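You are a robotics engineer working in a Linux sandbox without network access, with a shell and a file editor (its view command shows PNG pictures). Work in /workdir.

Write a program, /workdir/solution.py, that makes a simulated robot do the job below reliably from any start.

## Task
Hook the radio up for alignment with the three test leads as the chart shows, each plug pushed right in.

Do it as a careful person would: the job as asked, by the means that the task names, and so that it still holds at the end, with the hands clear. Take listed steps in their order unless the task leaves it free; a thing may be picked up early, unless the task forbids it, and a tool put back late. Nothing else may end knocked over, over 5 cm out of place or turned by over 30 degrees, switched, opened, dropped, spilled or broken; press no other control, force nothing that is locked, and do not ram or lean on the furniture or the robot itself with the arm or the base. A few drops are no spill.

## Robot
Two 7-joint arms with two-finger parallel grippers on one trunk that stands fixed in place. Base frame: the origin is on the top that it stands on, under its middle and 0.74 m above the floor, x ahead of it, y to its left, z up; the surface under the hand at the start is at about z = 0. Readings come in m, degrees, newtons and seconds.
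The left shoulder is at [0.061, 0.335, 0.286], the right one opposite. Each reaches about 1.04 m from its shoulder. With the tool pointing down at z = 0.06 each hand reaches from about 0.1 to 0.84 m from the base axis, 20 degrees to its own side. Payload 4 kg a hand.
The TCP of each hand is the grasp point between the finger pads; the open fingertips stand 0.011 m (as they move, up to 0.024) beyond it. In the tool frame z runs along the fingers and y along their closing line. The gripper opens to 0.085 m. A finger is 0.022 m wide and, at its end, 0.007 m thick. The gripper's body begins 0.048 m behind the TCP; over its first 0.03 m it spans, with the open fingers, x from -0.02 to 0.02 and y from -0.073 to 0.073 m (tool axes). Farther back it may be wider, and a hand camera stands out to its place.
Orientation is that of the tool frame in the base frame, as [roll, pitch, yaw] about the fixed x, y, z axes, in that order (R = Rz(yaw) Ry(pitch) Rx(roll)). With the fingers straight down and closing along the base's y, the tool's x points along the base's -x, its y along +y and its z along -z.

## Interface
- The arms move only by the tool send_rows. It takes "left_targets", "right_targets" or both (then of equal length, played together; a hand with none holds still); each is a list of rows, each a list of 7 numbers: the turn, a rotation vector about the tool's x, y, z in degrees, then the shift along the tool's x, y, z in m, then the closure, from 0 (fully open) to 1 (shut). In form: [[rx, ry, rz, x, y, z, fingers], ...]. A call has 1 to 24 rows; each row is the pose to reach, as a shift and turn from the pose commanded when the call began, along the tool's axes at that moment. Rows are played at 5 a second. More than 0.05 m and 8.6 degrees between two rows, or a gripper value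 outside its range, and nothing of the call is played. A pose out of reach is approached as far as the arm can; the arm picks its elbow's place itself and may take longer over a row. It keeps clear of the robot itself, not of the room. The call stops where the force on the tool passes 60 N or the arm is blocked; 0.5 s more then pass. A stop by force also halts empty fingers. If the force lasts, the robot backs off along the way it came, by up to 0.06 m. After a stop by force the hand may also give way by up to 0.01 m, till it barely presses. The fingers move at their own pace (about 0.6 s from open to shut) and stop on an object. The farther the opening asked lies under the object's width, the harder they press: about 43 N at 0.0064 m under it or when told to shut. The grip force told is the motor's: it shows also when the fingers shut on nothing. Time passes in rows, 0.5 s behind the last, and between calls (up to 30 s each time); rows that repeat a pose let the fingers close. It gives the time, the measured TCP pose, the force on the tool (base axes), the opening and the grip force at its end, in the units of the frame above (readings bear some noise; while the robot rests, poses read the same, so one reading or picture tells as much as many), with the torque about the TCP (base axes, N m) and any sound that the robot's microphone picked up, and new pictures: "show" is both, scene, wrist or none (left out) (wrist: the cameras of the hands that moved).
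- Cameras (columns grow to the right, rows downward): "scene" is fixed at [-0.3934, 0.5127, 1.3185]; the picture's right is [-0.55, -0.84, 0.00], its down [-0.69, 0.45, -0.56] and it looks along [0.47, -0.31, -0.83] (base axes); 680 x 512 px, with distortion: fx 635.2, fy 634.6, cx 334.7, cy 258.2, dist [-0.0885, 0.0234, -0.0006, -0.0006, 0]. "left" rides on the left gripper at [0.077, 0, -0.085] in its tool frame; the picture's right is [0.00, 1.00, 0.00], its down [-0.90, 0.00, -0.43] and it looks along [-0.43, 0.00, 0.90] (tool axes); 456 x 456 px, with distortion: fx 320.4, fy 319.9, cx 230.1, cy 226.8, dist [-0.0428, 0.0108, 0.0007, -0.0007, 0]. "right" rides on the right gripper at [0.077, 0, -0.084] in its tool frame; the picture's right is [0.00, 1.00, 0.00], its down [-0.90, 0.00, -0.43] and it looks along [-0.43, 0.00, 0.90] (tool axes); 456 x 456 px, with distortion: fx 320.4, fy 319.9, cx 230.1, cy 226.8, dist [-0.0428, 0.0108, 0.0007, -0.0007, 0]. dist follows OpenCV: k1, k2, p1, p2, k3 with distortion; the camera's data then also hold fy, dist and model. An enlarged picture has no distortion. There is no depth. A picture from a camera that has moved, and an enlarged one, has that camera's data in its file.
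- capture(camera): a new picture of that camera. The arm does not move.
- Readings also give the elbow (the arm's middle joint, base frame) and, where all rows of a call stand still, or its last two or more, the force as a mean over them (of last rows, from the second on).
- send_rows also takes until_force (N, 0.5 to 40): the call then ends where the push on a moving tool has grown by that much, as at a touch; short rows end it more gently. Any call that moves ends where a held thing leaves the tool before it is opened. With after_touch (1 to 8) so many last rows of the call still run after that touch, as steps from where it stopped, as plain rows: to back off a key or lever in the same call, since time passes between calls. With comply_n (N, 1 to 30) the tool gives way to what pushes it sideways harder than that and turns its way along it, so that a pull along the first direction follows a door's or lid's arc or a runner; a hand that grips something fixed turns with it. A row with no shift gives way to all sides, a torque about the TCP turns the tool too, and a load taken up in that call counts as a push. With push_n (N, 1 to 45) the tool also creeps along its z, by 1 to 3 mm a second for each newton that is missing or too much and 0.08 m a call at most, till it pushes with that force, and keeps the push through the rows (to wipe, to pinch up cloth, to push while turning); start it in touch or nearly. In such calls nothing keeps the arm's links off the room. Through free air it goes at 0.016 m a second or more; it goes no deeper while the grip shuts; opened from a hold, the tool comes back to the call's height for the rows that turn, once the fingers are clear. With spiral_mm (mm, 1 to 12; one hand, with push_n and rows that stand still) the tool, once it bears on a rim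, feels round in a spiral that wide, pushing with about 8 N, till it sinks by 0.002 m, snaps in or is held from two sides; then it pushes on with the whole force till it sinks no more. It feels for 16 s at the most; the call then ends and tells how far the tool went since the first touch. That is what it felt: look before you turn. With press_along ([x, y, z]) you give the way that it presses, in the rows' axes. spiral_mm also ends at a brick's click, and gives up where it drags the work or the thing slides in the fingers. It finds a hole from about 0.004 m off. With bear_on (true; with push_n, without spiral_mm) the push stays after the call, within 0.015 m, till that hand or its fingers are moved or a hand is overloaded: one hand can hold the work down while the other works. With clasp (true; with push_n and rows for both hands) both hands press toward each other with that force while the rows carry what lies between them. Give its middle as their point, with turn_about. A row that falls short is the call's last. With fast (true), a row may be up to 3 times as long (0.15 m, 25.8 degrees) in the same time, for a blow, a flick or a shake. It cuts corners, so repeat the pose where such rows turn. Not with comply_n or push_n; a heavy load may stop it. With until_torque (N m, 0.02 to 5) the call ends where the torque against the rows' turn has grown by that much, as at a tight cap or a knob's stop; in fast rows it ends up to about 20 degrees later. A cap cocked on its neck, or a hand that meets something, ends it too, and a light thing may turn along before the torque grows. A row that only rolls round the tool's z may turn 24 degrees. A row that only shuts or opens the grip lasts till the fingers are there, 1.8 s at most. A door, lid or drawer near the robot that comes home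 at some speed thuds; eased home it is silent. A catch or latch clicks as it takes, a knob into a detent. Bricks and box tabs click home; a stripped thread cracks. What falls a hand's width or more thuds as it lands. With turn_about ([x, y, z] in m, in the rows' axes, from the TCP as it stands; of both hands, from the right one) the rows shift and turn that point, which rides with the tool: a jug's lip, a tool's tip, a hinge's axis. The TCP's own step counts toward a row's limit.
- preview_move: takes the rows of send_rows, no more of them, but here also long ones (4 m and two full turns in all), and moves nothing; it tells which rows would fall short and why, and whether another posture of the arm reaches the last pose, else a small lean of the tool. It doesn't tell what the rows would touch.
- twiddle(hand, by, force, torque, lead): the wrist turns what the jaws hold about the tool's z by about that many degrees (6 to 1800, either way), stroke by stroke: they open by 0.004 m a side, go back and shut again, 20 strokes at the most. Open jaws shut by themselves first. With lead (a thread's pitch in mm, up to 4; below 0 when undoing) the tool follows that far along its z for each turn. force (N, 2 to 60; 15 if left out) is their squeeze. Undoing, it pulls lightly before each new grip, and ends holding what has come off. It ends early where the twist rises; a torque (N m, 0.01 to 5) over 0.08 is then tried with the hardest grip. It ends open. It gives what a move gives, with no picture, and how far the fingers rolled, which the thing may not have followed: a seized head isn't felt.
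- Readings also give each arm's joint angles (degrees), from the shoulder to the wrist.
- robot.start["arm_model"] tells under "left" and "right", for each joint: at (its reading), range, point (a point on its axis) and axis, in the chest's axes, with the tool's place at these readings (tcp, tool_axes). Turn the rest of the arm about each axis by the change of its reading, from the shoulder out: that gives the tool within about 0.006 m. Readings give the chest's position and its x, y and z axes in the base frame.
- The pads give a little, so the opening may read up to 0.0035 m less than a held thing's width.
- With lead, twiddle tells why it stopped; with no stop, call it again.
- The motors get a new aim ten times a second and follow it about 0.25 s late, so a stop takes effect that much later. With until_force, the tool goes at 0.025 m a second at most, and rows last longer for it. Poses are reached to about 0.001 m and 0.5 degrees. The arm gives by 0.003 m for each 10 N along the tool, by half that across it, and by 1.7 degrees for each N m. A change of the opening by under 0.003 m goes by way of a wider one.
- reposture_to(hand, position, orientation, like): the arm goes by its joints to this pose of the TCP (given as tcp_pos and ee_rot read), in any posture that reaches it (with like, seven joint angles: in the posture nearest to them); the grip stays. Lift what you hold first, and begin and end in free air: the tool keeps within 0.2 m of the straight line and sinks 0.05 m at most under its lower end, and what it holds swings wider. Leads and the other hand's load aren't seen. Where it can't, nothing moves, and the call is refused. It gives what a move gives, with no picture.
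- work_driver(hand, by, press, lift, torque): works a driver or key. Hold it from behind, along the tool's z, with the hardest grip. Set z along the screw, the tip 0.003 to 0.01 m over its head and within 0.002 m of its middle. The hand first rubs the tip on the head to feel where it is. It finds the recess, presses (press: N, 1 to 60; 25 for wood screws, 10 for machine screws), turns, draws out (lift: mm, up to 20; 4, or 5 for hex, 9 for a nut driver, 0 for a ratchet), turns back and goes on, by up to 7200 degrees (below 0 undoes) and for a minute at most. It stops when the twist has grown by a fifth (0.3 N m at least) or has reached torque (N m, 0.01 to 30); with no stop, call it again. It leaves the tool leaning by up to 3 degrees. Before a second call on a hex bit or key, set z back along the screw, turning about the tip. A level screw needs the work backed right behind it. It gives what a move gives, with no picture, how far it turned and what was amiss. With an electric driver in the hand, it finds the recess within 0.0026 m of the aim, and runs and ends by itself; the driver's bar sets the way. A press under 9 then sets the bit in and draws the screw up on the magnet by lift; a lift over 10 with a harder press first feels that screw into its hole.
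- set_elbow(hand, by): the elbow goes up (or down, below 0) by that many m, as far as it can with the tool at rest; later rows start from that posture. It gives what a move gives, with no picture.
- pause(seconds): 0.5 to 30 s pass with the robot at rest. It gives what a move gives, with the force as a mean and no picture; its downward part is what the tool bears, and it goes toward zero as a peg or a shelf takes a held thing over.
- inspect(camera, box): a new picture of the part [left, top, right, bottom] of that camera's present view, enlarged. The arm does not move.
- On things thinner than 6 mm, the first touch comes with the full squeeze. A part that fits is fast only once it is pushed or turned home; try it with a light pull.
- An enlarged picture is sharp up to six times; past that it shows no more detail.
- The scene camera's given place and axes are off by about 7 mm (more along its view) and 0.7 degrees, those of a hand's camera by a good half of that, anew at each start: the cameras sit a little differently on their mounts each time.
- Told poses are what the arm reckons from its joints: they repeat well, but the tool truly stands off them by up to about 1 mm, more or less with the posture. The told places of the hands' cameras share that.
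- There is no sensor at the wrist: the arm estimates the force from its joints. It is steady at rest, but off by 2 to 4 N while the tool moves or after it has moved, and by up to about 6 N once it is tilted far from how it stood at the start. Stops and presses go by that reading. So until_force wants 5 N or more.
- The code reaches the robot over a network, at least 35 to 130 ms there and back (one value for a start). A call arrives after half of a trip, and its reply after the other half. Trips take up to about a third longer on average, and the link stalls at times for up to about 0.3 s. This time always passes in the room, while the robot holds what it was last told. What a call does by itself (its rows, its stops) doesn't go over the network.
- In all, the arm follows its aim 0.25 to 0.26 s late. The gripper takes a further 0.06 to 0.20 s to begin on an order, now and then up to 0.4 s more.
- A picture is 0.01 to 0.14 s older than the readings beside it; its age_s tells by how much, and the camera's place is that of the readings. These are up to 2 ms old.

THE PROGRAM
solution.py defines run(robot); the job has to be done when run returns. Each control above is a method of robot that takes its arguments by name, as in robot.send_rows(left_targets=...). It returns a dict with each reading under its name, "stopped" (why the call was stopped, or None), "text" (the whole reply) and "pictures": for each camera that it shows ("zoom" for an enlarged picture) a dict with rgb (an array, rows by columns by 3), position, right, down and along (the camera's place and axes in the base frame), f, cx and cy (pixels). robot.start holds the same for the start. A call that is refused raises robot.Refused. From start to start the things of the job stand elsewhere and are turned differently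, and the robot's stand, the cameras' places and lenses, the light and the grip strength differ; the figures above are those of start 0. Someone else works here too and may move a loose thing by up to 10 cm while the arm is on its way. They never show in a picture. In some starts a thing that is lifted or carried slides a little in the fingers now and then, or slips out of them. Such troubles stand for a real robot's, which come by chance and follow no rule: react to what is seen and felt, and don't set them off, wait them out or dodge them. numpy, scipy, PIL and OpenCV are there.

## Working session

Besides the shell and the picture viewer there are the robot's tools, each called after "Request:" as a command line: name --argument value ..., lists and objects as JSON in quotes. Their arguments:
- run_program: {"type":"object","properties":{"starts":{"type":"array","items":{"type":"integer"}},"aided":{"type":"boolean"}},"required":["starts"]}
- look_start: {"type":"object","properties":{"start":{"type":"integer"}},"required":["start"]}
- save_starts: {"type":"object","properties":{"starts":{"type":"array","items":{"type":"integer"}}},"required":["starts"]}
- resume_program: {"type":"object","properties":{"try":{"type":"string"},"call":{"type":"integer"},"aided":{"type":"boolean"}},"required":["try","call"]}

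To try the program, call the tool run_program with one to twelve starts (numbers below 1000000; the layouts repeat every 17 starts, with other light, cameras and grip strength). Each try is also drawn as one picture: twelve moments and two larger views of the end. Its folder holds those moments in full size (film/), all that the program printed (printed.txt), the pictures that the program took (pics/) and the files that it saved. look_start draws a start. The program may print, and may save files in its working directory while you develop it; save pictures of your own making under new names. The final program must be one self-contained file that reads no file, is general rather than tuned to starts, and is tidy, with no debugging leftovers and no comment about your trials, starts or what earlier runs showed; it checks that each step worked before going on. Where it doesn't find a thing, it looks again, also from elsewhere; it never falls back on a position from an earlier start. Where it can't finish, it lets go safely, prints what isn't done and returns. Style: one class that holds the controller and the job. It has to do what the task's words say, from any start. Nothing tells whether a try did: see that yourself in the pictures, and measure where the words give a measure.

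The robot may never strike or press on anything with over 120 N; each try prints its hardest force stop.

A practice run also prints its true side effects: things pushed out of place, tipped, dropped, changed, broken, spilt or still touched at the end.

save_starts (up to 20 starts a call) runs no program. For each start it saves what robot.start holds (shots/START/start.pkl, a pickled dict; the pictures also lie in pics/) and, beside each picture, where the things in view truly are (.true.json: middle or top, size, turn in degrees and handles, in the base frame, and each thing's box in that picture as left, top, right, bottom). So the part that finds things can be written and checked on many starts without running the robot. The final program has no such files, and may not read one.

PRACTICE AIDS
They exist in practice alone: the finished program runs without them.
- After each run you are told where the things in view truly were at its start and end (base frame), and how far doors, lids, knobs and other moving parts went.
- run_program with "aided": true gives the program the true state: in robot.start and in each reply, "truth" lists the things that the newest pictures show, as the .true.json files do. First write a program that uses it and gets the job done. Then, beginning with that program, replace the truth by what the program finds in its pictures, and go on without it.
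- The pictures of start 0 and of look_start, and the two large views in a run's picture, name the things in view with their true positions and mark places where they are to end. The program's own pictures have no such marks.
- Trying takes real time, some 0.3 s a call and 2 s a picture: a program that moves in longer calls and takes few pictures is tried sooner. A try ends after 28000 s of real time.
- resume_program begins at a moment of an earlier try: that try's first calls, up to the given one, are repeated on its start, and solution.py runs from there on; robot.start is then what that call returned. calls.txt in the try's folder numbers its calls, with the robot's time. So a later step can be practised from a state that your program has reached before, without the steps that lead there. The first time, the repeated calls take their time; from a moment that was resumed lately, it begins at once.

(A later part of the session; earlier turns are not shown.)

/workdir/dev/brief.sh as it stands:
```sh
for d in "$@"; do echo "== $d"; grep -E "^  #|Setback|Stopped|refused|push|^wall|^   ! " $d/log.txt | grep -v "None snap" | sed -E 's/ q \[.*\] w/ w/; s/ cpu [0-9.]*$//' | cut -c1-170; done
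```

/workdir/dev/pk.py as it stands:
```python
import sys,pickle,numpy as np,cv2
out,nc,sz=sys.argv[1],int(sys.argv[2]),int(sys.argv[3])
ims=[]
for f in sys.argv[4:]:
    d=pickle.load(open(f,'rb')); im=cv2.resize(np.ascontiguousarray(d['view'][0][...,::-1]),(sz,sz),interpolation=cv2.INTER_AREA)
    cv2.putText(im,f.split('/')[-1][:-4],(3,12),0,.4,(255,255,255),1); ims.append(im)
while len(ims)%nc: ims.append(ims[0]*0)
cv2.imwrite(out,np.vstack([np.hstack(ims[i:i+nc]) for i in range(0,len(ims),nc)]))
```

Request:
run_program --starts '[31000,32001,33002,34003,35004,36005,37006,38007,39008,40009,41010,18005]'

```text
start 31000: the program ran to its end; ended at 407 s after 228 calls; force stops 0; side effects: none; picture: runs/029_start31000/film.png
truly, at the start (base frame, m): red test lead middle [0.367, 0.55, 0.004]; red plug middle [0.257, 0.509, 0.007], turned -56.0 degrees; red plug middle [0.29, 0.465, 0.007], turned -55.0 degrees; yellow test lead middle [0.294, 0.457, 0.003]; yellow plug middle [0.176, 0.412, 0.007], turned -57.0 degrees; yellow plug middle [0.206, 0.366, 0.007], turned -57.0 degrees; blue test lead middle [0.385, -0.591, 0.003]; blue plug middle [0.295, -0.502, 0.007], turned -122.0 degrees; blue plug middle [0.266, -0.548, 0.007], turned -122.0 degrees; hook-up chart middle [0.446, -0.121, 0.133], turned -91.0 degrees; signal generator middle [0.231, 0.185, 0.046], turned -90.0 degrees; portable radio middle [0.23, 0.005, 0.046], turned -90.0 degrees; output meter middle [0.229, -0.19, 0.046], turned -90.0 degrees; test board middle [0.23, -0.083, 0.006], turned -90.0 degrees
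truly, at the end (base frame, m): red test lead middle [0.235, 0.109, 0.104]; red plug middle [0.191, 0.147, 0.084], turned 111.0 degrees; red plug middle [0.191, 0.065, 0.084], turned 35.0 degrees; yellow test lead middle [0.239, -0.125, 0.103]; yellow plug middle [0.19, -0.055, 0.074], turned 140.0 degrees; yellow plug middle [0.189, -0.19, 0.074], turned 50.0 degrees; blue test lead middle [0.241, -0.294, 0.102]; blue plug middle [0.189, -0.25, 0.074], turned -169.0 degrees; blue plug middle [0.188, -0.36, 0.074], turned 39.0 degrees; test speaker middle [0.228, -0.36, 0.04], turned -90.0 degrees; output meter middle [0.229, -0.19, 0.046], turned -90.0 degrees; signal generator middle [0.231, 0.185, 0.046], turned -90.0 degrees; hook-up chart middle [0.446, -0.121, 0.133], turned -91.0 degrees
All six plugs are in.

start 32001: the program ran to its end; ended at 417 s after 240 calls; force stops 0; side effects: none; picture: runs/029_start32001/film.png
truly, at the start (base frame, m): red test lead middle [0.226, 0.603, 0.003]; red plug middle [0.133, 0.673, 0.007], turned -113.0 degrees; red plug middle [0.111, 0.622, 0.007], turned -113.0 degrees; yellow test lead middle [0.48, 0.504, 0.003]; yellow plug middle [0.389, 0.592, 0.007], turned -121.0 degrees; yellow plug middle [0.36, 0.545, 0.007], turned -121.0 degrees; blue test lead middle [0.473, -0.362, 0.003]; blue plug middle [0.349, -0.34, 0.007], turned -88.0 degrees; blue plug middle [0.351, -0.395, 0.007], turned -88.0 degrees; hook-up chart middle [0.436, 0.136, 0.133], turned -88.0 degrees; output meter middle [0.23, 0.013, 0.046], turned -90.0 degrees; portable radio middle [0.23, 0.208, 0.046], turned -90.0 degrees; test board middle [0.23, 0.12, 0.006], turned -90.0 degrees; test speaker middle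 [0.23, -0.157, 0.04], turned -90.0 degrees; signal generator middle [0.23, 0.388, 0.046], turned -90.0 degrees
truly, at the end (base frame, m): red test lead middle [0.244, 0.298, 0.101]; red plug middle [0.19, 0.269, 0.085], turned -26.0 degrees; yellow test lead middle [0.23, 0.079, 0.102]; yellow plug middle [0.19, 0.148, 0.074], turned 110.0 degrees; yellow plug middle [0.19, 0.013, 0.074], turned 46.0 degrees; blue test lead middle [0.236, -0.099, 0.1]; blue plug middle [0.19, -0.047, 0.074], turned 141.0 degrees; blue plug middle [0.19, -0.157, 0.074], turned 70.0 degrees; signal generator middle [0.23, 0.388, 0.046], turned -90.0 degrees; test speaker middle [0.23, -0.157, 0.04], turned -90.0 degrees; portable radio middle [0.23, 0.208, 0.046], turned -90.0 degrees; hook-up chart middle [0.436, 0.136, 0.133], turned -88.0 degrees
All six plugs are in.

start 33002: the program ran to its end; ended at 395 s after 232 calls; force stops 0; side effects: none; picture: runs/029_start33002/film.png
truly, at the start (base frame, m): red test lead middle [0.308, 0.588, 0.003]; red plug middle [0.197, 0.621, 0.007], turned -93.0 degrees; red plug middle [0.194, 0.566, 0.007], turned -93.0 degrees; yellow test lead middle [0.32, 0.427, 0.003]; yellow plug middle [0.22, 0.504, 0.007], turned -115.0 degrees; yellow plug middle [0.196, 0.455, 0.007], turned -115.0 degrees; blue test lead middle [0.293, -0.478, 0.003]; blue plug middle [0.175, -0.432, 0.007], turned -99.0 degrees; hook-up chart middle [0.453, 0.086, 0.133], turned -92.0 degrees; portable radio middle [0.225, 0.095, 0.046], turned -90.0 degrees; output meter middle [0.225, -0.1, 0.046], turned -90.0 degrees; test board middle [0.225, 0.007, 0.006], turned -90.0 degrees; test speaker middle [0.224, -0.27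, 0.04], turned -90.0 degrees; signal generator middle [0.225, 0.275, 0.046], turned -90.0 degrees; folded blue t-shirt middle [0.239, 0.938, 0.029], turned -89.0 degrees; folded blue t-shirt middle [0.246, 0.941, 0.009], turned -91.0 degrees
truly, at the end (base frame, m): red test lead middle [0.234, 0.191, 0.102]; red plug middle [0.185, 0.237, 0.084], turned 111.0 degrees; red plug middle [0.185, 0.155, 0.084], turned 20.0 degrees; yellow test lead middle [0.233, -0.033, 0.106]; yellow plug middle [0.185, 0.035, 0.074], turned 121.0 degrees; yellow plug middle [0.185, -0.1, 0.074], turned 32.0 degrees; blue test lead middle [0.232, -0.209, 0.102]; blue plug middle [0.184, -0.16, 0.074], turned 157.0 degrees; blue plug middle [0.184, -0.27, 0.074], turned 69.0 degrees; signal generator middle [0.225, 0.275, 0.046], turned -90.0 degrees; test speaker middle [0.224, -0.27, 0.04], turned -90.0 degrees
All six plugs are in.

start 34003: the program ran to its end; ended at 420 s after 228 calls; force stops 0; side effects: none; picture: runs/029_start34003/film.png
truly, at the start (base frame, m): red test lead middle [0.362, 0.56, 0.004]; red plug middle [0.251, 0.602, 0.007], turned -102.0 degrees; red plug middle [0.249, 0.554, 0.007], turned -102.0 degrees; yellow test lead middle [0.274, 0.562, 0.003]; yellow plug middle [0.152, 0.526, 0.007], turned -61.0 degrees; yellow plug middle [0.179, 0.478, 0.007], turned -61.0 degrees; blue test lead middle [0.467, -0.418, 0.003]; blue plug middle [0.342, -0.44, 0.007], turned -68.0 degrees; blue plug middle [0.363, -0.491, 0.007], turned -68.0 degrees; hook-up chart middle [0.44, 0.068, 0.133], turned -89.0 degrees; portable radio middle [0.229, 0.077, 0.046], turned -91.0 degrees; output meter middle [0.225, -0.117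, 0.046], turned -91.0 degrees; test board middle [0.227, -0.01, 0.006], turned -91.0 degrees; signal generator middle [0.234, 0.257, 0.046], turned -91.0 degrees; folded blue t-shirt middle [0.239, 0.938, 0.029], turned -89.0 degrees
truly, at the end (base frame, m): red test lead middle [0.24, 0.17, 0.1]; red plug middle [0.193, 0.22, 0.084], turned 112.0 degrees; red plug middle [0.191, 0.138, 0.084], turned 24.0 degrees; yellow test lead middle [0.237, -0.053, 0.104]; yellow plug middle [0.188, 0.019, 0.074], turned 121.0 degrees; yellow plug middle [0.185, -0.117, 0.074], turned 14.0 degrees; blue test lead middle [0.232, -0.226, 0.103]; blue plug middle [0.183, -0.177, 0.074], turned 168.0 degrees; blue plug middle [0.181, -0.286, 0.074], turned 59.0 degrees; test speaker middle [0.221, -0.287, 0.04], turned -91.0 degrees; signal generator middle [0.234, 0.257, 0.046], turned -91.0 degrees
All six plugs are in.

start 35004: the program ran to its end; ended at 479 s after 287 calls; force stops 0; side effects: none; picture: runs/029_start35004/film.png
truly, at the start (base frame, m): red test lead middle [0.378, 0.461, 0.003]; red plug middle [0.264, 0.485, 0.007], turned -89.0 degrees; red plug middle [0.265, 0.43, 0.007], turned -89.0 degrees; yellow test lead middle [0.472, 0.406, 0.003]; yellow plug middle [0.347, 0.419, 0.007], turned -85.0 degrees; yellow plug middle [0.353, 0.365, 0.007], turned -83.0 degrees; blue test lead middle [0.246, -0.508, 0.003]; blue plug middle [0.117, -0.516, 0.007], turned -63.0 degrees; blue plug middle [0.142, -0.565, 0.007], turned -63.0 degrees; signal generator middle [0.222, 0.145, 0.046], turned -90.0 degrees; test speaker middle [0.225, -0.4, 0.04], turned -90.0 degrees; portable radio middle [0.223, -0.035, 0.046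], turned -90.0 degrees; hook-up chart middle [0.44, -0.143, 0.133], turned -91.0 degrees
truly, at the end (base frame, m): red test lead middle [0.281, 0.36, 0.003]; red plug middle [0.391, 0.392, 0.007], turned 120.0 degrees; red plug middle [0.377, 0.406, 0.007], turned 98.0 degrees; yellow test lead middle [0.235, -0.166, 0.104]; yellow plug middle [0.184, -0.095, 0.074], turned 140.0 degrees; yellow plug middle [0.184, -0.23, 0.074], turned 30.0 degrees; blue test lead middle [0.233, -0.342, 0.101]; blue plug middle [0.184, -0.29, 0.074], turned 137.0 degrees; blue plug middle [0.185, -0.4, 0.074], turned 41.0 degrees; test speaker middle [0.225, -0.4, 0.04], turned -90.0 degrees; output meter middle [0.224, -0.23, 0.046], turned -90.0 degrees; hook-up chart middle [0.44, -0.143, 0.133], turned -91.0 degrees; signal generator middle [0.222, 0.145, 0.046], turned -90.0 degrees
Setback: something is in the way of the grip on the red plug.
Setback: something is in the way of the grip on the red plug.
Setback: something is in the way of the grip on the red plug.
Setback: something is in the way of the grip on the red plug.
Setback: something is in the way of the grip on the red plug.
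Setback: something is in the way of the grip on the red plug.
Setback: something is in the way of the grip on the red plug.
Setback: something is in the way of the grip on the red plug.
Setback: something is in the way of the grip on the red plug.
Setback: something is in the way of the grip on the red plug.
Setback: something is in the way of the grip on the red plug.
Setback: something is in the way of the grip on the red plug.
Setback: something is in the way of the grip on the red plug.
Setback: something is in the way of the grip on the red plug.
Not done: red plug in RF OUT, red plug in AERIAL

start 36005: the program ran to its end; ended at 387 s after 226 calls; force stops 0; side effects: none; picture: runs/029_start36005/film.png
truly, at the start (base frame, m): red test lead middle [0.437, 0.514, 0.003]; red plug middle [0.321, 0.519, 0.007], turned -79.0 degrees; red plug middle [0.331, 0.465, 0.007], turned -79.0 degrees; yellow test lead middle [0.496, 0.331, 0.003]; yellow plug middle [0.396, 0.408, 0.007], turned -115.0 degrees; yellow plug middle [0.372, 0.358, 0.007], turned -115.0 degrees; blue test lead middle [0.293, -0.619, 0.003]; hook-up chart middle [0.453, -0.021, 0.133], turned -85.0 degrees; signal generator middle [0.225, 0.186, 0.046], turned -90.0 degrees; portable radio middle [0.224, 0.006, 0.046], turned -90.0 degrees; test speaker middle [0.222, -0.359, 0.04], turned -90.0 degrees
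truly, at the end (base frame, m): red test lead middle [0.23, 0.099, 0.1]; red plug middle [0.185, 0.148, 0.084], turned 120.0 degrees; red plug middle [0.184, 0.066, 0.084], turned 57.0 degrees; yellow test lead middle [0.234, -0.125, 0.106]; yellow plug middle [0.184, -0.054, 0.074], turned 131.0 degrees; yellow plug middle [0.183, -0.189, 0.074], turned 20.0 degrees; blue test lead middle [0.236, -0.294, 0.102]; blue plug middle [0.183, -0.249, 0.074], turned -178.0 degrees; blue plug middle [0.183, -0.359, 0.074], turned 37.0 degrees; test speaker middle [0.223, -0.359, 0.04], turned -90.0 degrees; output meter middle [0.223, -0.189, 0.046], turned -90.0 degrees; signal generator middle [0.225, 0.186, 0.046], turned -90.0 degrees
All six plugs are in.

start 37006: the program ran to its end; ended at 408 s after 244 calls; force stops 0; side effects: none; picture: runs/029_start37006/film.png
truly, at the start (base frame, m): red test lead middle [0.392, 0.42, 0.003]; red plug middle [0.316, 0.508, 0.007], turned -125.0 degrees; red plug middle [0.284, 0.463, 0.007], turned -125.0 degrees; yellow test lead middle [0.382, 0.291, 0.003]; yellow plug middle [0.286, 0.374, 0.007], turned -118.0 degrees; yellow plug middle [0.26, 0.325, 0.007], turned -118.0 degrees; blue test lead middle [0.25, -0.517, 0.003]; blue plug middle [0.135, -0.568, 0.007], turned -54.0 degrees; blue plug middle [0.167, -0.613, 0.007], turned -54.0 degrees; signal generator middle [0.227, 0.182, 0.046], turned -90.0 degrees; hook-up chart middle [0.448, -0.015, 0.133], turned -97.0 degrees; test speaker middle [0.224, -0.363, 0.04], turned -90.0 degrees
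truly, at the end (base frame, m): red test lead middle [0.23, 0.097, 0.1]; red plug middle [0.187, 0.144, 0.084], turned 111.0 degrees; red plug middle [0.186, 0.062, 0.084], turned 54.0 degrees; yellow test lead middle [0.236, -0.128, 0.104]; yellow plug middle [0.186, -0.058, 0.074], turned 141.0 degrees; yellow plug middle [0.185, -0.193, 0.074], turned 36.0 degrees; blue test lead middle [0.237, -0.302, 0.103]; blue plug middle [0.184, -0.253, 0.074], turned -170.0 degrees; blue plug middle [0.184, -0.363, 0.074], turned 39.0 degrees; test speaker middle [0.224, -0.363, 0.04], turned -90.0 degrees; output meter middle [0.225, -0.193, 0.046], turned -90.0 degrees; signal generator middle [0.227, 0.182, 0.046], turned -90.0 degrees
All six plugs are in.

start 38007: the program ran to its end; ended at 406 s after 254 calls; force stops 0; side effects: none; picture: runs/029_start38007/film.png
truly, at the start (base frame, m): red test lead middle [0.235, 0.252, 0.003]; yellow test lead middle [0.452, 0.242, 0.003]; yellow plug middle [0.352, 0.32, 0.007], turned -115.0 degrees; yellow plug middle [0.329, 0.27, 0.007], turned -115.0 degrees; blue test lead middle [0.382, -0.614, 0.003]; blue plug middle [0.26, -0.648, 0.007], turned -62.0 degrees; blue plug middle [0.286, -0.697, 0.007], turned -62.0 degrees; hook-up chart middle [0.435, -0.148, 0.133], turned -93.0 degrees; test speaker middle [0.225, -0.473, 0.04], turned -90.0 degrees; signal generator middle [0.222, 0.072, 0.046], turned -90.0 degrees; portable radio middle [0.223, -0.108, 0.046], turned -90.0 degrees
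truly, at the end (base frame, m): red test lead middle [0.229, -0.006, 0.096]; red plug middle [0.182, 0.034, 0.084], turned 120.0 degrees; red plug middle [0.183, -0.048, 0.084], turned 55.0 degrees; yellow test lead middle [0.241, -0.245, 0.116]; yellow plug middle [0.183, -0.168, 0.074], turned 160.0 degrees; yellow plug middle [0.184, -0.303, 0.074], turned -10.0 degrees; blue test lead middle [0.234, -0.409, 0.102]; blue plug middle [0.184, -0.363, 0.074], turned 152.0 degrees; blue plug middle [0.185, -0.473, 0.074], turned 39.0 degrees; test speaker middle [0.225, -0.473, 0.04], turned -90.0 degrees; output meter middle [0.224, -0.303, 0.046], turned -90.0 degrees; hook-up chart middle [0.435, -0.148, 0.133], turned -93.0 degrees; test board middle [0.223, -0.196, 0.006], turned -90.0 degrees; folded blue t-shirt middle [0.238, 0.738, 0.029], turned -89.0 degrees; yellow polishing cloth middle [0.569, 0.561, 0.017], its own corners [[0.551, 0.566, 0.001], [0.525, 0.491, 0.001], [0.628, 0.552, 0.001], [0.66, 0.613, 0.001]], 22% lying open
All six plugs are in.

start 39008: the program ran to its end; ended at 437 s after 245 calls; force stops 0; side effects: none; picture: runs/029_start39008/film.png
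truly, at the start (base frame, m): red test lead middle [0.427, 0.304, 0.003]; red plug middle [0.357, 0.397, 0.007], turned -129.0 degrees; red plug middle [0.322, 0.354, 0.007], turned -129.0 degrees; yellow test lead middle [0.257, 0.212, 0.003]; yellow plug middle [0.158, 0.291, 0.007], turned -116.0 degrees; yellow plug middle [0.134, 0.241, 0.007], turned -116.0 degrees; blue test lead middle [0.312, -0.604, 0.003]; blue plug middle [0.194, -0.647, 0.007], turned -57.0 degrees; blue plug middle [0.224, -0.693, 0.007], turned -57.0 degrees; hook-up chart middle [0.45, -0.2, 0.133], turned -93.0 degrees; test speaker middle [0.238, -0.488, 0.04], turned -89.0 degrees; signal generator middle [0.231, 0.057, 0.046], turned -89.0 degrees; portable radio middle [0.233, -0.123, 0.046], turned -89.0 degrees
truly, at the end (base frame, m): red test lead middle [0.246, -0.026, 0.107]; red plug middle [0.191, 0.019, 0.084], turned 131.0 degrees; red plug middle [0.192, -0.064, 0.084], turned 2.0 degrees; yellow test lead middle [0.248, -0.253, 0.103]; yellow plug middle [0.194, -0.184, 0.074], turned 171.0 degrees; yellow plug middle [0.196, -0.319, 0.074], turned 36.0 degrees; blue test lead middle [0.246, -0.421, 0.102]; blue plug middle [0.196, -0.379, 0.074], turned 143.0 degrees; blue plug middle [0.198, -0.489, 0.074], turned 39.0 degrees; test speaker middle [0.238, -0.488, 0.04], turned -89.0 degrees; output meter middle [0.236, -0.318, 0.046], turned -89.0 degrees; hook-up chart middle [0.45, -0.2, 0.133], turned -93.0 degrees; test board middle [0.234, -0.211, 0.006], turned -89.0 degrees; folded blue t-shirt middle [0.238, 0.738, 0.029], turned -89.0 degrees; yellow polishing cloth middle [0.569, 0.561, 0.017], its own corners [[0.551, 0.566, 0.001], [0.525, 0.491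, 0.001], [0.628, 0.552, 0.001], [0.66, 0.613, 0.001]], 22% lying open; folded blue t-shirt middle [0.245, 0.741, 0.009], turned -91.0 degrees
All six plugs are in.

start 40009: the program ran to its end; ended at 400 s after 231 calls; force stops 0; side effects: none; picture: runs/029_start40009/film.png
truly, at the start (base frame, m): red test lead middle [0.433, 0.63, 0.003]; red plug middle [0.335, 0.693, 0.007], turned -109.0 degrees; red plug middle [0.317, 0.641, 0.007], turned -109.0 degrees; yellow test lead middle [0.242, 0.581, 0.003]; yellow plug middle [0.121, 0.618, 0.007], turned -94.0 degrees; yellow plug middle [0.116, 0.563, 0.007], turned -94.0 degrees; blue test lead middle [0.458, -0.373, 0.003]; blue plug middle [0.349, -0.31, 0.007], turned -108.0 degrees; blue plug middle [0.332, -0.362, 0.007], turned -108.0 degrees; hook-up chart middle [0.449, 0.125, 0.133], turned -96.0 degrees; output meter middle [0.229, -0.03, 0.046], turned -89.0 degrees; portable radio middle [0.226, 0.165, 0.046], turned -89.0 degrees; test board middle [0.227, 0.077, 0.006], turned -89.0 degrees; folded blue t-shirt middle [0.239, 1.038, 0.029], turned -89.0 degrees; test speaker middle [0.231, -0.2, 0.04], turned -89.0 degrees; folded blue t-shirt middle [0.246, 1.041, 0.009], turned -91.0 degrees
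truly, at the end (base frame, m): red test lead middle [0.237, 0.256, 0.102]; red plug middle [0.184, 0.307, 0.084], turned 122.0 degrees; red plug middle [0.185, 0.225, 0.084], turned 9.0 degrees; yellow test lead middle [0.186, 0.039, 0.182]; yellow plug middle [0.187, 0.105, 0.074], turned 111.0 degrees; yellow plug middle [0.189, -0.03, 0.074], turned 28.0 degrees; blue test lead middle [0.237, -0.138, 0.101]; blue plug middle [0.19, -0.09, 0.074], turned 139.0 degrees; blue plug middle [0.191, -0.2, 0.074], turned 69.0 degrees; signal generator middle [0.223, 0.346, 0.046], turned -89.0 degrees; test speaker middle [0.231, -0.199, 0.04], turned -89.0 degrees; portable radio middle [0.226, 0.166, 0.046], turned -89.0 degrees; hook-up chart middle [0.449, 0.125, 0.133], turned -96.0 degrees
All six plugs are in.

start 41010: the program ran to its end; ended at 415 s after 247 calls; force stops 0; side effects: none; picture: runs/029_start41010/film.png
truly, at the start (base frame, m): red test lead middle [0.466, 0.724, 0.003]; red plug middle [0.351, 0.705, 0.007], turned -67.0 degrees; red plug middle [0.373, 0.654, 0.007], turned -67.0 degrees; yellow test lead middle [0.256, 0.616, 0.003]; yellow plug middle [0.129, 0.612, 0.007], turned -76.0 degrees; yellow plug middle [0.143, 0.558, 0.007], turned -76.0 degrees; blue test lead middle [0.29, -0.298, 0.003]; blue plug middle [0.174, -0.349, 0.007], turned -54.0 degrees; blue plug middle [0.206, -0.393, 0.007], turned -54.0 degrees; hook-up chart middle [0.439, 0.123, 0.133], turned -89.0 degrees; output meter middle [0.236, 0.01, 0.046], turned -90.0 degrees; test board middle [0.235, 0.117, 0.006], turned -90.0 degrees; portable radio middle [0.234, 0.205, 0.046], turned -90.0 degrees; test speaker middle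 [0.237, -0.16, 0.04], turned -90.0 degrees; signal generator middle [0.233, 0.385, 0.046], turned -90.0 degrees
truly, at the end (base frame, m): red test lead middle [0.247, 0.291, 0.102]; red plug middle [0.193, 0.346, 0.084], turned 141.0 degrees; red plug middle [0.194, 0.265, 0.084], turned 20.0 degrees; yellow test lead middle [0.163, 0.075, 0.177]; yellow plug middle [0.195, 0.145, 0.074], turned 111.0 degrees; yellow plug middle [0.196, 0.009, 0.074], turned 19.0 degrees; blue test lead middle [0.238, -0.095, 0.099]; blue plug middle [0.196, -0.051, 0.074], turned 123.0 degrees; blue plug middle [0.197, -0.16, 0.074], turned 70.0 degrees; signal generator middle [0.233, 0.385, 0.046], turned -90.0 degrees; test speaker middle [0.237, -0.16, 0.04], turned -90.0 degrees; portable radio middle [0.234, 0.205, 0.046], turned -90.0 degrees; hook-up chart middle [0.439, 0.123, 0.133], turned -89.0 degrees
All six plugs are in.

start 18005: the program ran to its end; ended at 422 s after 237 calls; force stops 0; side effects: none; picture: runs/029_start18005/film.png
truly, at the start (base frame, m): red test lead middle [0.288, 0.581, 0.003]; red plug middle [0.195, 0.624, 0.007], turned -120.0 degrees; red plug middle [0.167, 0.576, 0.007], turned -120.0 degrees; yellow test lead middle [0.434, 0.533, 0.003]; yellow plug middle [0.308, 0.546, 0.007], turned -84.0 degrees; yellow plug middle [0.314, 0.492, 0.007], turned -84.0 degrees; blue test lead middle [0.29, -0.384, 0.003]; blue plug middle [0.167, -0.415, 0.007], turned -64.0 degrees; blue plug middle [0.192, -0.464, 0.007], turned -64.0 degrees; hook-up chart middle [0.444, 0.036, 0.133], turned -91.0 degrees; output meter middle [0.23, -0.052, 0.046], turned -90.0 degrees; portable radio middle [0.23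, 0.143, 0.046], turned -90.0 degrees; test board middle [0.23, 0.055, 0.006], turned -90.0 degrees; test speaker middle [0.23, -0.222, 0.04], turned -90.0 degrees
truly, at the end (base frame, m): red test lead middle [0.229, 0.239, 0.101]; red plug middle [0.19, 0.285, 0.084], turned 121.0 degrees; red plug middle [0.19, 0.203, 0.084], turned 65.0 degrees; yellow test lead middle [0.226, 0.009, 0.1]; yellow plug middle [0.19, 0.083, 0.074], turned 111.0 degrees; yellow plug middle [0.19, -0.052, 0.074], turned 77.0 degrees; blue test lead middle [0.237, -0.163, 0.102]; blue plug middle [0.19, -0.112, 0.074], turned 154.0 degrees; blue plug middle [0.19, -0.222, 0.074], turned 69.0 degrees; signal generator middle [0.23, 0.323, 0.046], turned -90.0 degrees; test speaker middle [0.23, -0.222, 0.04], turned -90.0 degrees; portable radio middle [0.23, 0.143, 0.046], turned -90.0 degrees
All six plugs are in.
```

```bash
cd /workdir && bash dev/brief.sh runs/029_start35004 | sed -n 18,75p; ls runs/029_start35004/d*pkl | sed 's/.*\///' | tr '\n' ' '
```

```text
  #60 113.3 left OUT [ 0.182 -0.276  0.149] way 90 w 0.0139
   push True [ 0.1 -0.5 15.6]
  #78 137.5 left withdraw [ 0.184 -0.12   0.286] way 90 w 0.0336
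  #79 140.2 right its rest [ 0.301 -0.45   0.34 ] way 0 w 0.0336
  #81 146.0 left look for the yellow lead [0.29  0.29  0.356] way 120 w 0.0852
  #86 153.0 left the yellow plug [0.39  0.421 0.071] way -175 w 0.0341
   ! 94 168.0 None thud 0.0139 0.0336
  #92 168.0 left lift the lead [0.285 0.443 0.53 ] way 149 w 0.0139
  #94 178.8 left offer the lead [ 0.269 -0.191  0.53 ] way 74 w 0.0139
  #97 184.3 right watch the hanging plug [ 0.292 -0.287  0.356] way 60 w 0.0595
  #102 188.2 right the hanging plug [ 0.284 -0.271  0.247] way 45 w 0.0595
  #109 198.4 left bring its plug down [ 0.276 -0.064  0.274] way 61 w 0.0139
  #112 201.6 left watch 15 OHM [ 0.225 -0.035  0.245] way 45 w 0.0139
  #114 205.2 right 15 OHM [ 0.198 -0.232  0.151] way 10 w 0.0144
   push True [-0.   0.4 15.7]
  #130 227.8 right withdraw [ 0.27  -0.358  0.231] way 10 w 0.0341
  #132 232.1 left lay out the slack [ 0.362 -0.09   0.184] way 105 w 0.0139
  #133 234.6 right watch SPEAKER [ 0.288 -0.292  0.254] way 30 w 0.0341
  #135 239.0 left SPEAKER [ 0.195 -0.081  0.146] way 50 w 0.0137
   push True [-0.1  0.4 15.9]
  #154 263.0 left withdraw [0.303 0.07  0.22 ] way 50 w 0.0336
  #155 266.4 right its rest [ 0.298 -0.451  0.339] way 45 w 0.0341
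  #157 271.8 left look for the red lead [0.212 0.291 0.355] way 60 w 0.0852
  #161 277.6 left the red plug [0.386 0.388 0.074] way 30 w 0.0336
   ! 164 280.9 stopped in row 12 (left hand): the force on the tool changed by as much as was asked; the commanded pose now lies on the row's line, as far along as the to
Setback: something is in the way of the grip on the red plug.
  #166 286.8 left look for the red lead [0.348 0.323 0.355] way 60 w 0.0852
  #170 292.0 left the red plug [0.388 0.388 0.074] way 30 w 0.0343
   ! 173 295.3 stopped in row 12 (left hand): the force on the tool changed by as much as was asked; the commanded pose now lies on the row's line, as far along as the to
Setback: something is in the way of the grip on the red plug.
  #175 301.1 left look for the red lead [0.322 0.355 0.355] way 30 w 0.0852
  #179 306.3 left the red plug [0.387 0.389 0.075] way 30 w 0.0336
   ! 182 309.7 stopped in row 12 (left hand): the force on the tool changed by as much as was asked; the commanded pose now lies on the row's line, as far along as the to
Setback: something is in the way of the grip on the red plug.
  #184 315.8 left look for the red lead [0.32  0.354 0.355] way 30 w 0.0852
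  #188 321.0 left the red plug [0.387 0.39  0.074] way 30 w 0.0341
   ! 191 324.2 stopped in row 12 (left hand): the force on the tool changed by as much as was asked; the commanded pose now lies on the row's line, as far along as the to
Setback: something is in the way of the grip on the red plug.
  #193 330.2 left look for the red lead [0.319 0.354 0.355] way 30 w 0.0852
  #197 335.6 left the red plug [0.387 0.389 0.074] way 30 w 0.0343
   ! 200 338.8 stopped in row 12 (left hand): the force on the tool changed by as much as was asked; the commanded pose now lies on the row's line, as far along as the to
Setback: something is in the way of the grip on the red plug.
  #202 344.9 left look for the red lead [0.349 0.324 0.355] way 60 w 0.0847
  #206 349.9 left the red plug [0.386 0.389 0.074] way 30 w 0.0343
   ! 209 353.1 stopped in row 12 (left hand): the force on the tool changed by as much as was asked; the commanded pose now lies on the row's line, as far along as the to
Setback: something is in the way of the grip on the red plug.
  #211 358.9 left look for the red lead [0.32  0.353 0.355] way 30 w 0.0852
  #215 364.2 left the red plug [0.387 0.391 0.074] way 30 w 0.0336
   ! 218 367.5 stopped in row 12 (left hand): the force on the tool changed by as much as was asked; the commanded pose now lies on the row's line, as far along as the to
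Setback: something is in the way of the grip on the red plug.
  #220 373.5 left look for the red lead [0.321 0.354 0.355] way 30 w 0.0852
  #224 378.9 left the red plug [0.387 0.391 0.074] way 30 w 0.0341
   ! 227 382.2 stopped in row 12 (left hand): the force on the tool changed by as much as was asked; the commanded pose now lies on the row's line, as far along as the to
Setback: something is in the way of the grip on the red plug.
  #229 388.0 left look for the red lead [0.321 0.354 0.356] way 30 w 0.0852
  #233 393.4 left the red plug [0.388 0.389 0.075] way 30 w 0.0343
   ! 236 396.6 stopped in row 12 (left hand): the force on the tool changed by as much as was asked; the commanded pose now lies on the row's line, as far along as the to
Setback: something is in the way of the grip on the red plug.
d002_survey_left.pkl d004_survey_right.pkl d007_search_right.pkl d008_search_right.pkl d009_search_right.pkl d012_look_again_right.pkl d022_hanging_plug_left.pkl d023_hanging_plug_left.pkl d025_hanging_plug_left.pkl d027_hanging_plug_left.pkl d028_hanging_plug_left.pkl d030_hanging_plug_left.pkl d034_sight_grip_left.pkl d035_sight_grip_right.pkl d037_follow_instrument_left.pkl d039_sight_plug_right.pkl d040_sight_plug_left.pkl d045_sight_plug_right.pkl d046_sight_plug_left.pkl d054_seat_right.pkl d057_sight_grip_left.pkl d060_follow_instrument_right.pkl d062_sight_plug_left.pkl d063_sight_plug_right.pkl d065_sight_plug_left.pkl d066_sight_plug_right.pkl d077_seat_left.pkl d083_search_left.pkl d084_search_left.pkl d085_search_left.pkl d089_look_again_left.pkl d099_hanging_plug_right.pkl d100_hanging_plug_right.pkl d102_hanging_plug_right.pkl d104_hanging_plug_right.pkl d105_hanging_plug_right.pkl d107_hanging_plug_right.pkl d111_sight_grip_left.pkl d112_sight_grip_right.pkl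 d114_follow_instrument_left.pkl d116_sight_plug_right.pkl d117_sight_plug_left.pkl d121_sight_plug_right.pkl d122_sight_plug_left.pkl d129_seat_right.pkl d132_sight_grip_left.pkl d135_follow_instrument_right.pkl d137_sight_plug_left.pkl d138_sight_plug_right.pkl d141_sight_plug_left.pkl d142_sight_plug_right.pkl d153_seat_left.pkl d159_search_left.pkl d160_search_left.pkl d163_look_again_left.pkl d168_search_left.pkl d169_search_left.pkl d172_look_again_left.pkl d177_search_left.pkl d178_search_left.pkl d181_look_again_left.pkl d186_search_left.pkl d187_search_left.pkl d190_look_again_left.pkl d195_search_left.pkl d196_search_left.pkl d199_look_again_left.pkl d204_search_left.pkl d205_search_left.pkl d208_look_again_left.pkl d213_search_left.pkl d214_search_left.pkl d217_look_again_left.pkl d222_search_left.pkl d223_search_left.pkl d226_look_again_left.pkl d231_search_left.pkl d232_search_left.pkl d235_look_again_left.pkl d240_search_left.pkl d241_search_left.pkl d244_look_again_left.pkl d249_search_left.pkl d250_search_left.pkl d253_look_again_left.pkl d258_search_left.pkl d259_search_left.pkl d262_look_again_left.pkl d264_look_again_left.pkl d266_look_again_left.pkl d271_search_left.pkl d272_search_left.pkl d275_look_again_left.pkl d280_search_left.pkl d281_search_left.pkl d284_look_again_left.pkl 
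```

View /workdir/runs/029_start35004/film.png

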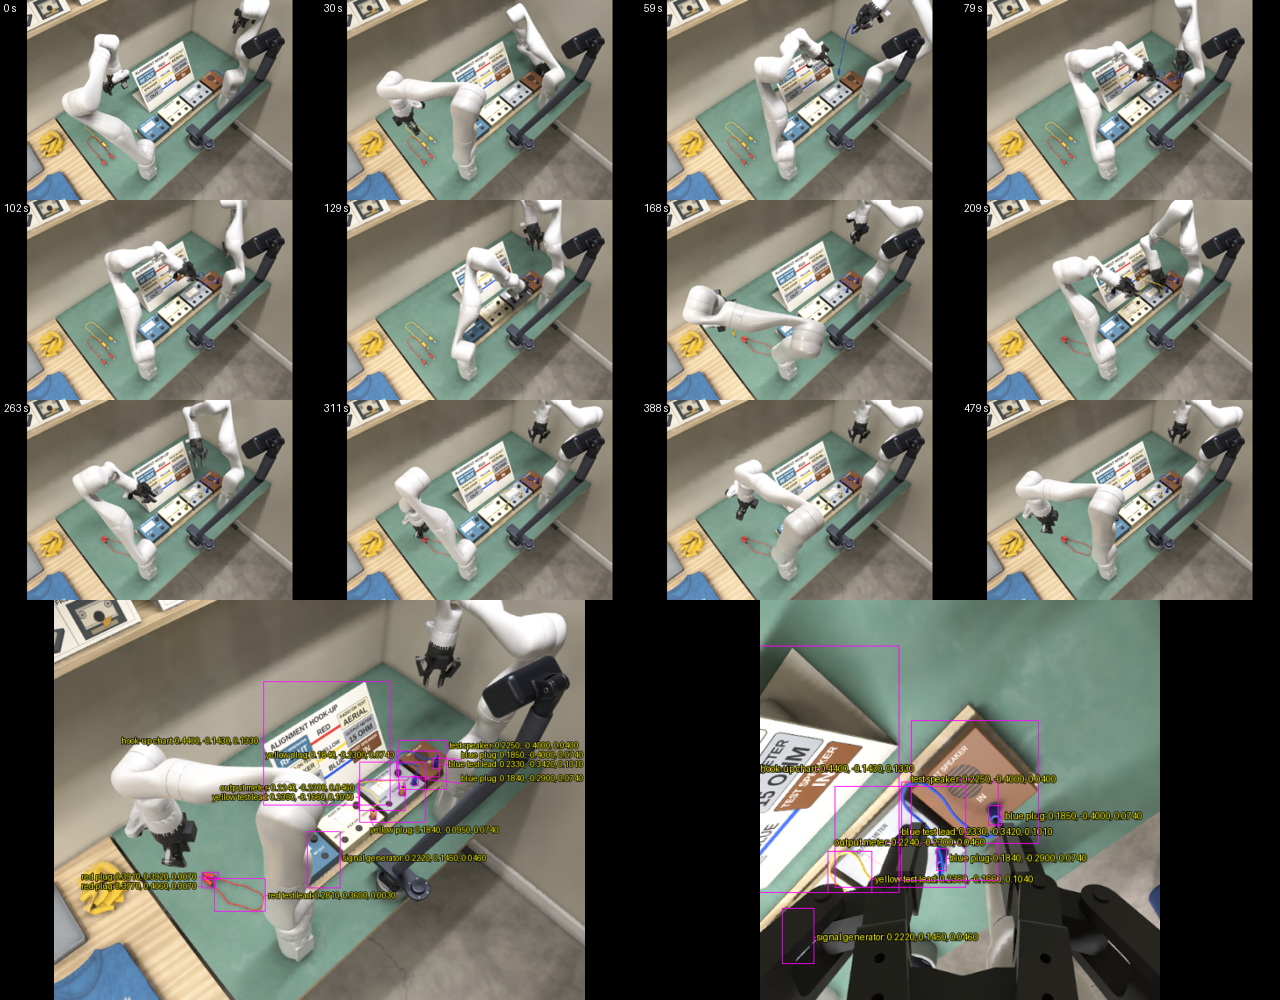

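```bash
cd /workdir && D=runs/029_start35004; python3 dev/pk.py dev/v.png 3 450 $D/d083* $D/d084* $D/d089* $D/d159* $D/d160* $D/d163*; ls -la dev/v.png; grep -A14 "#86 " $D/log.txt | cut -c1-170; grep -l thud runs/0*/log.txt | while read f; do echo $f $(grep -c thud $f) $(grep -c INJECT $f); done
```

```text
-rw-r--r-- 1 agent agent 1400448 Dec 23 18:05 dev/v.png
  #86 153.0 left the yellow plug [0.39  0.421 0.071] way -175 q [   7   60   35   83  -16   90 -154] w 0.0341 cpu 0.4
    look 89 look_again left []
      see_plug [357.  420.1   6.7] [-1.   -0.08 -0.  ] 0.92
   feel [-0.3 -0.6  0.2] [-0.9  1.4  1.5]
 STEP after call 92 yellow
   ! 94 168.0 None thud 0.0139 0.0336
  #92 168.0 left lift the lead [0.285 0.443 0.53 ] way 149 q [   3  -23   40   87  -17   96 -117] w 0.0139 cpu 0.7
  #94 178.8 left offer the lead [ 0.269 -0.191  0.53 ] way 74 q [  41   20  -22   52  -16   83 -137] w 0.0139 cpu 0.7
  #97 184.3 right watch the hanging plug [ 0.292 -0.287  0.356] way 60 q [  3   2  20 103 -20  98 -41] w 0.0595 cpu 0.5
    look 99 hanging_plug right []
      see_plug [ 255.7 -242.6  190.7] [ 0.02  0.01 -1.  ] 0.76
    look 100 hanging_plug right []
      see_plug [ 254.3 -240.   188.3] [ 0.02  0.   -1.  ] 0.77
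    look 102 hanging_plug right []
      see_plug [ 254.5 -241.4  189.1] [ 0.02  0.   -1.  ] 0.77
runs/021_start9011/log.txt 1 0
runs/024_start301/log.txt 1 1
runs/024_start304/log.txt 1 1
runs/024_start305/log.txt 1 1
runs/024_start307/log.txt 1 1
runs/024_start309/log.txt 1 1
runs/024_start310/log.txt 2 1
runs/024_start314/log.txt 2 1
runs/029_start35004/log.txt 1 0
```

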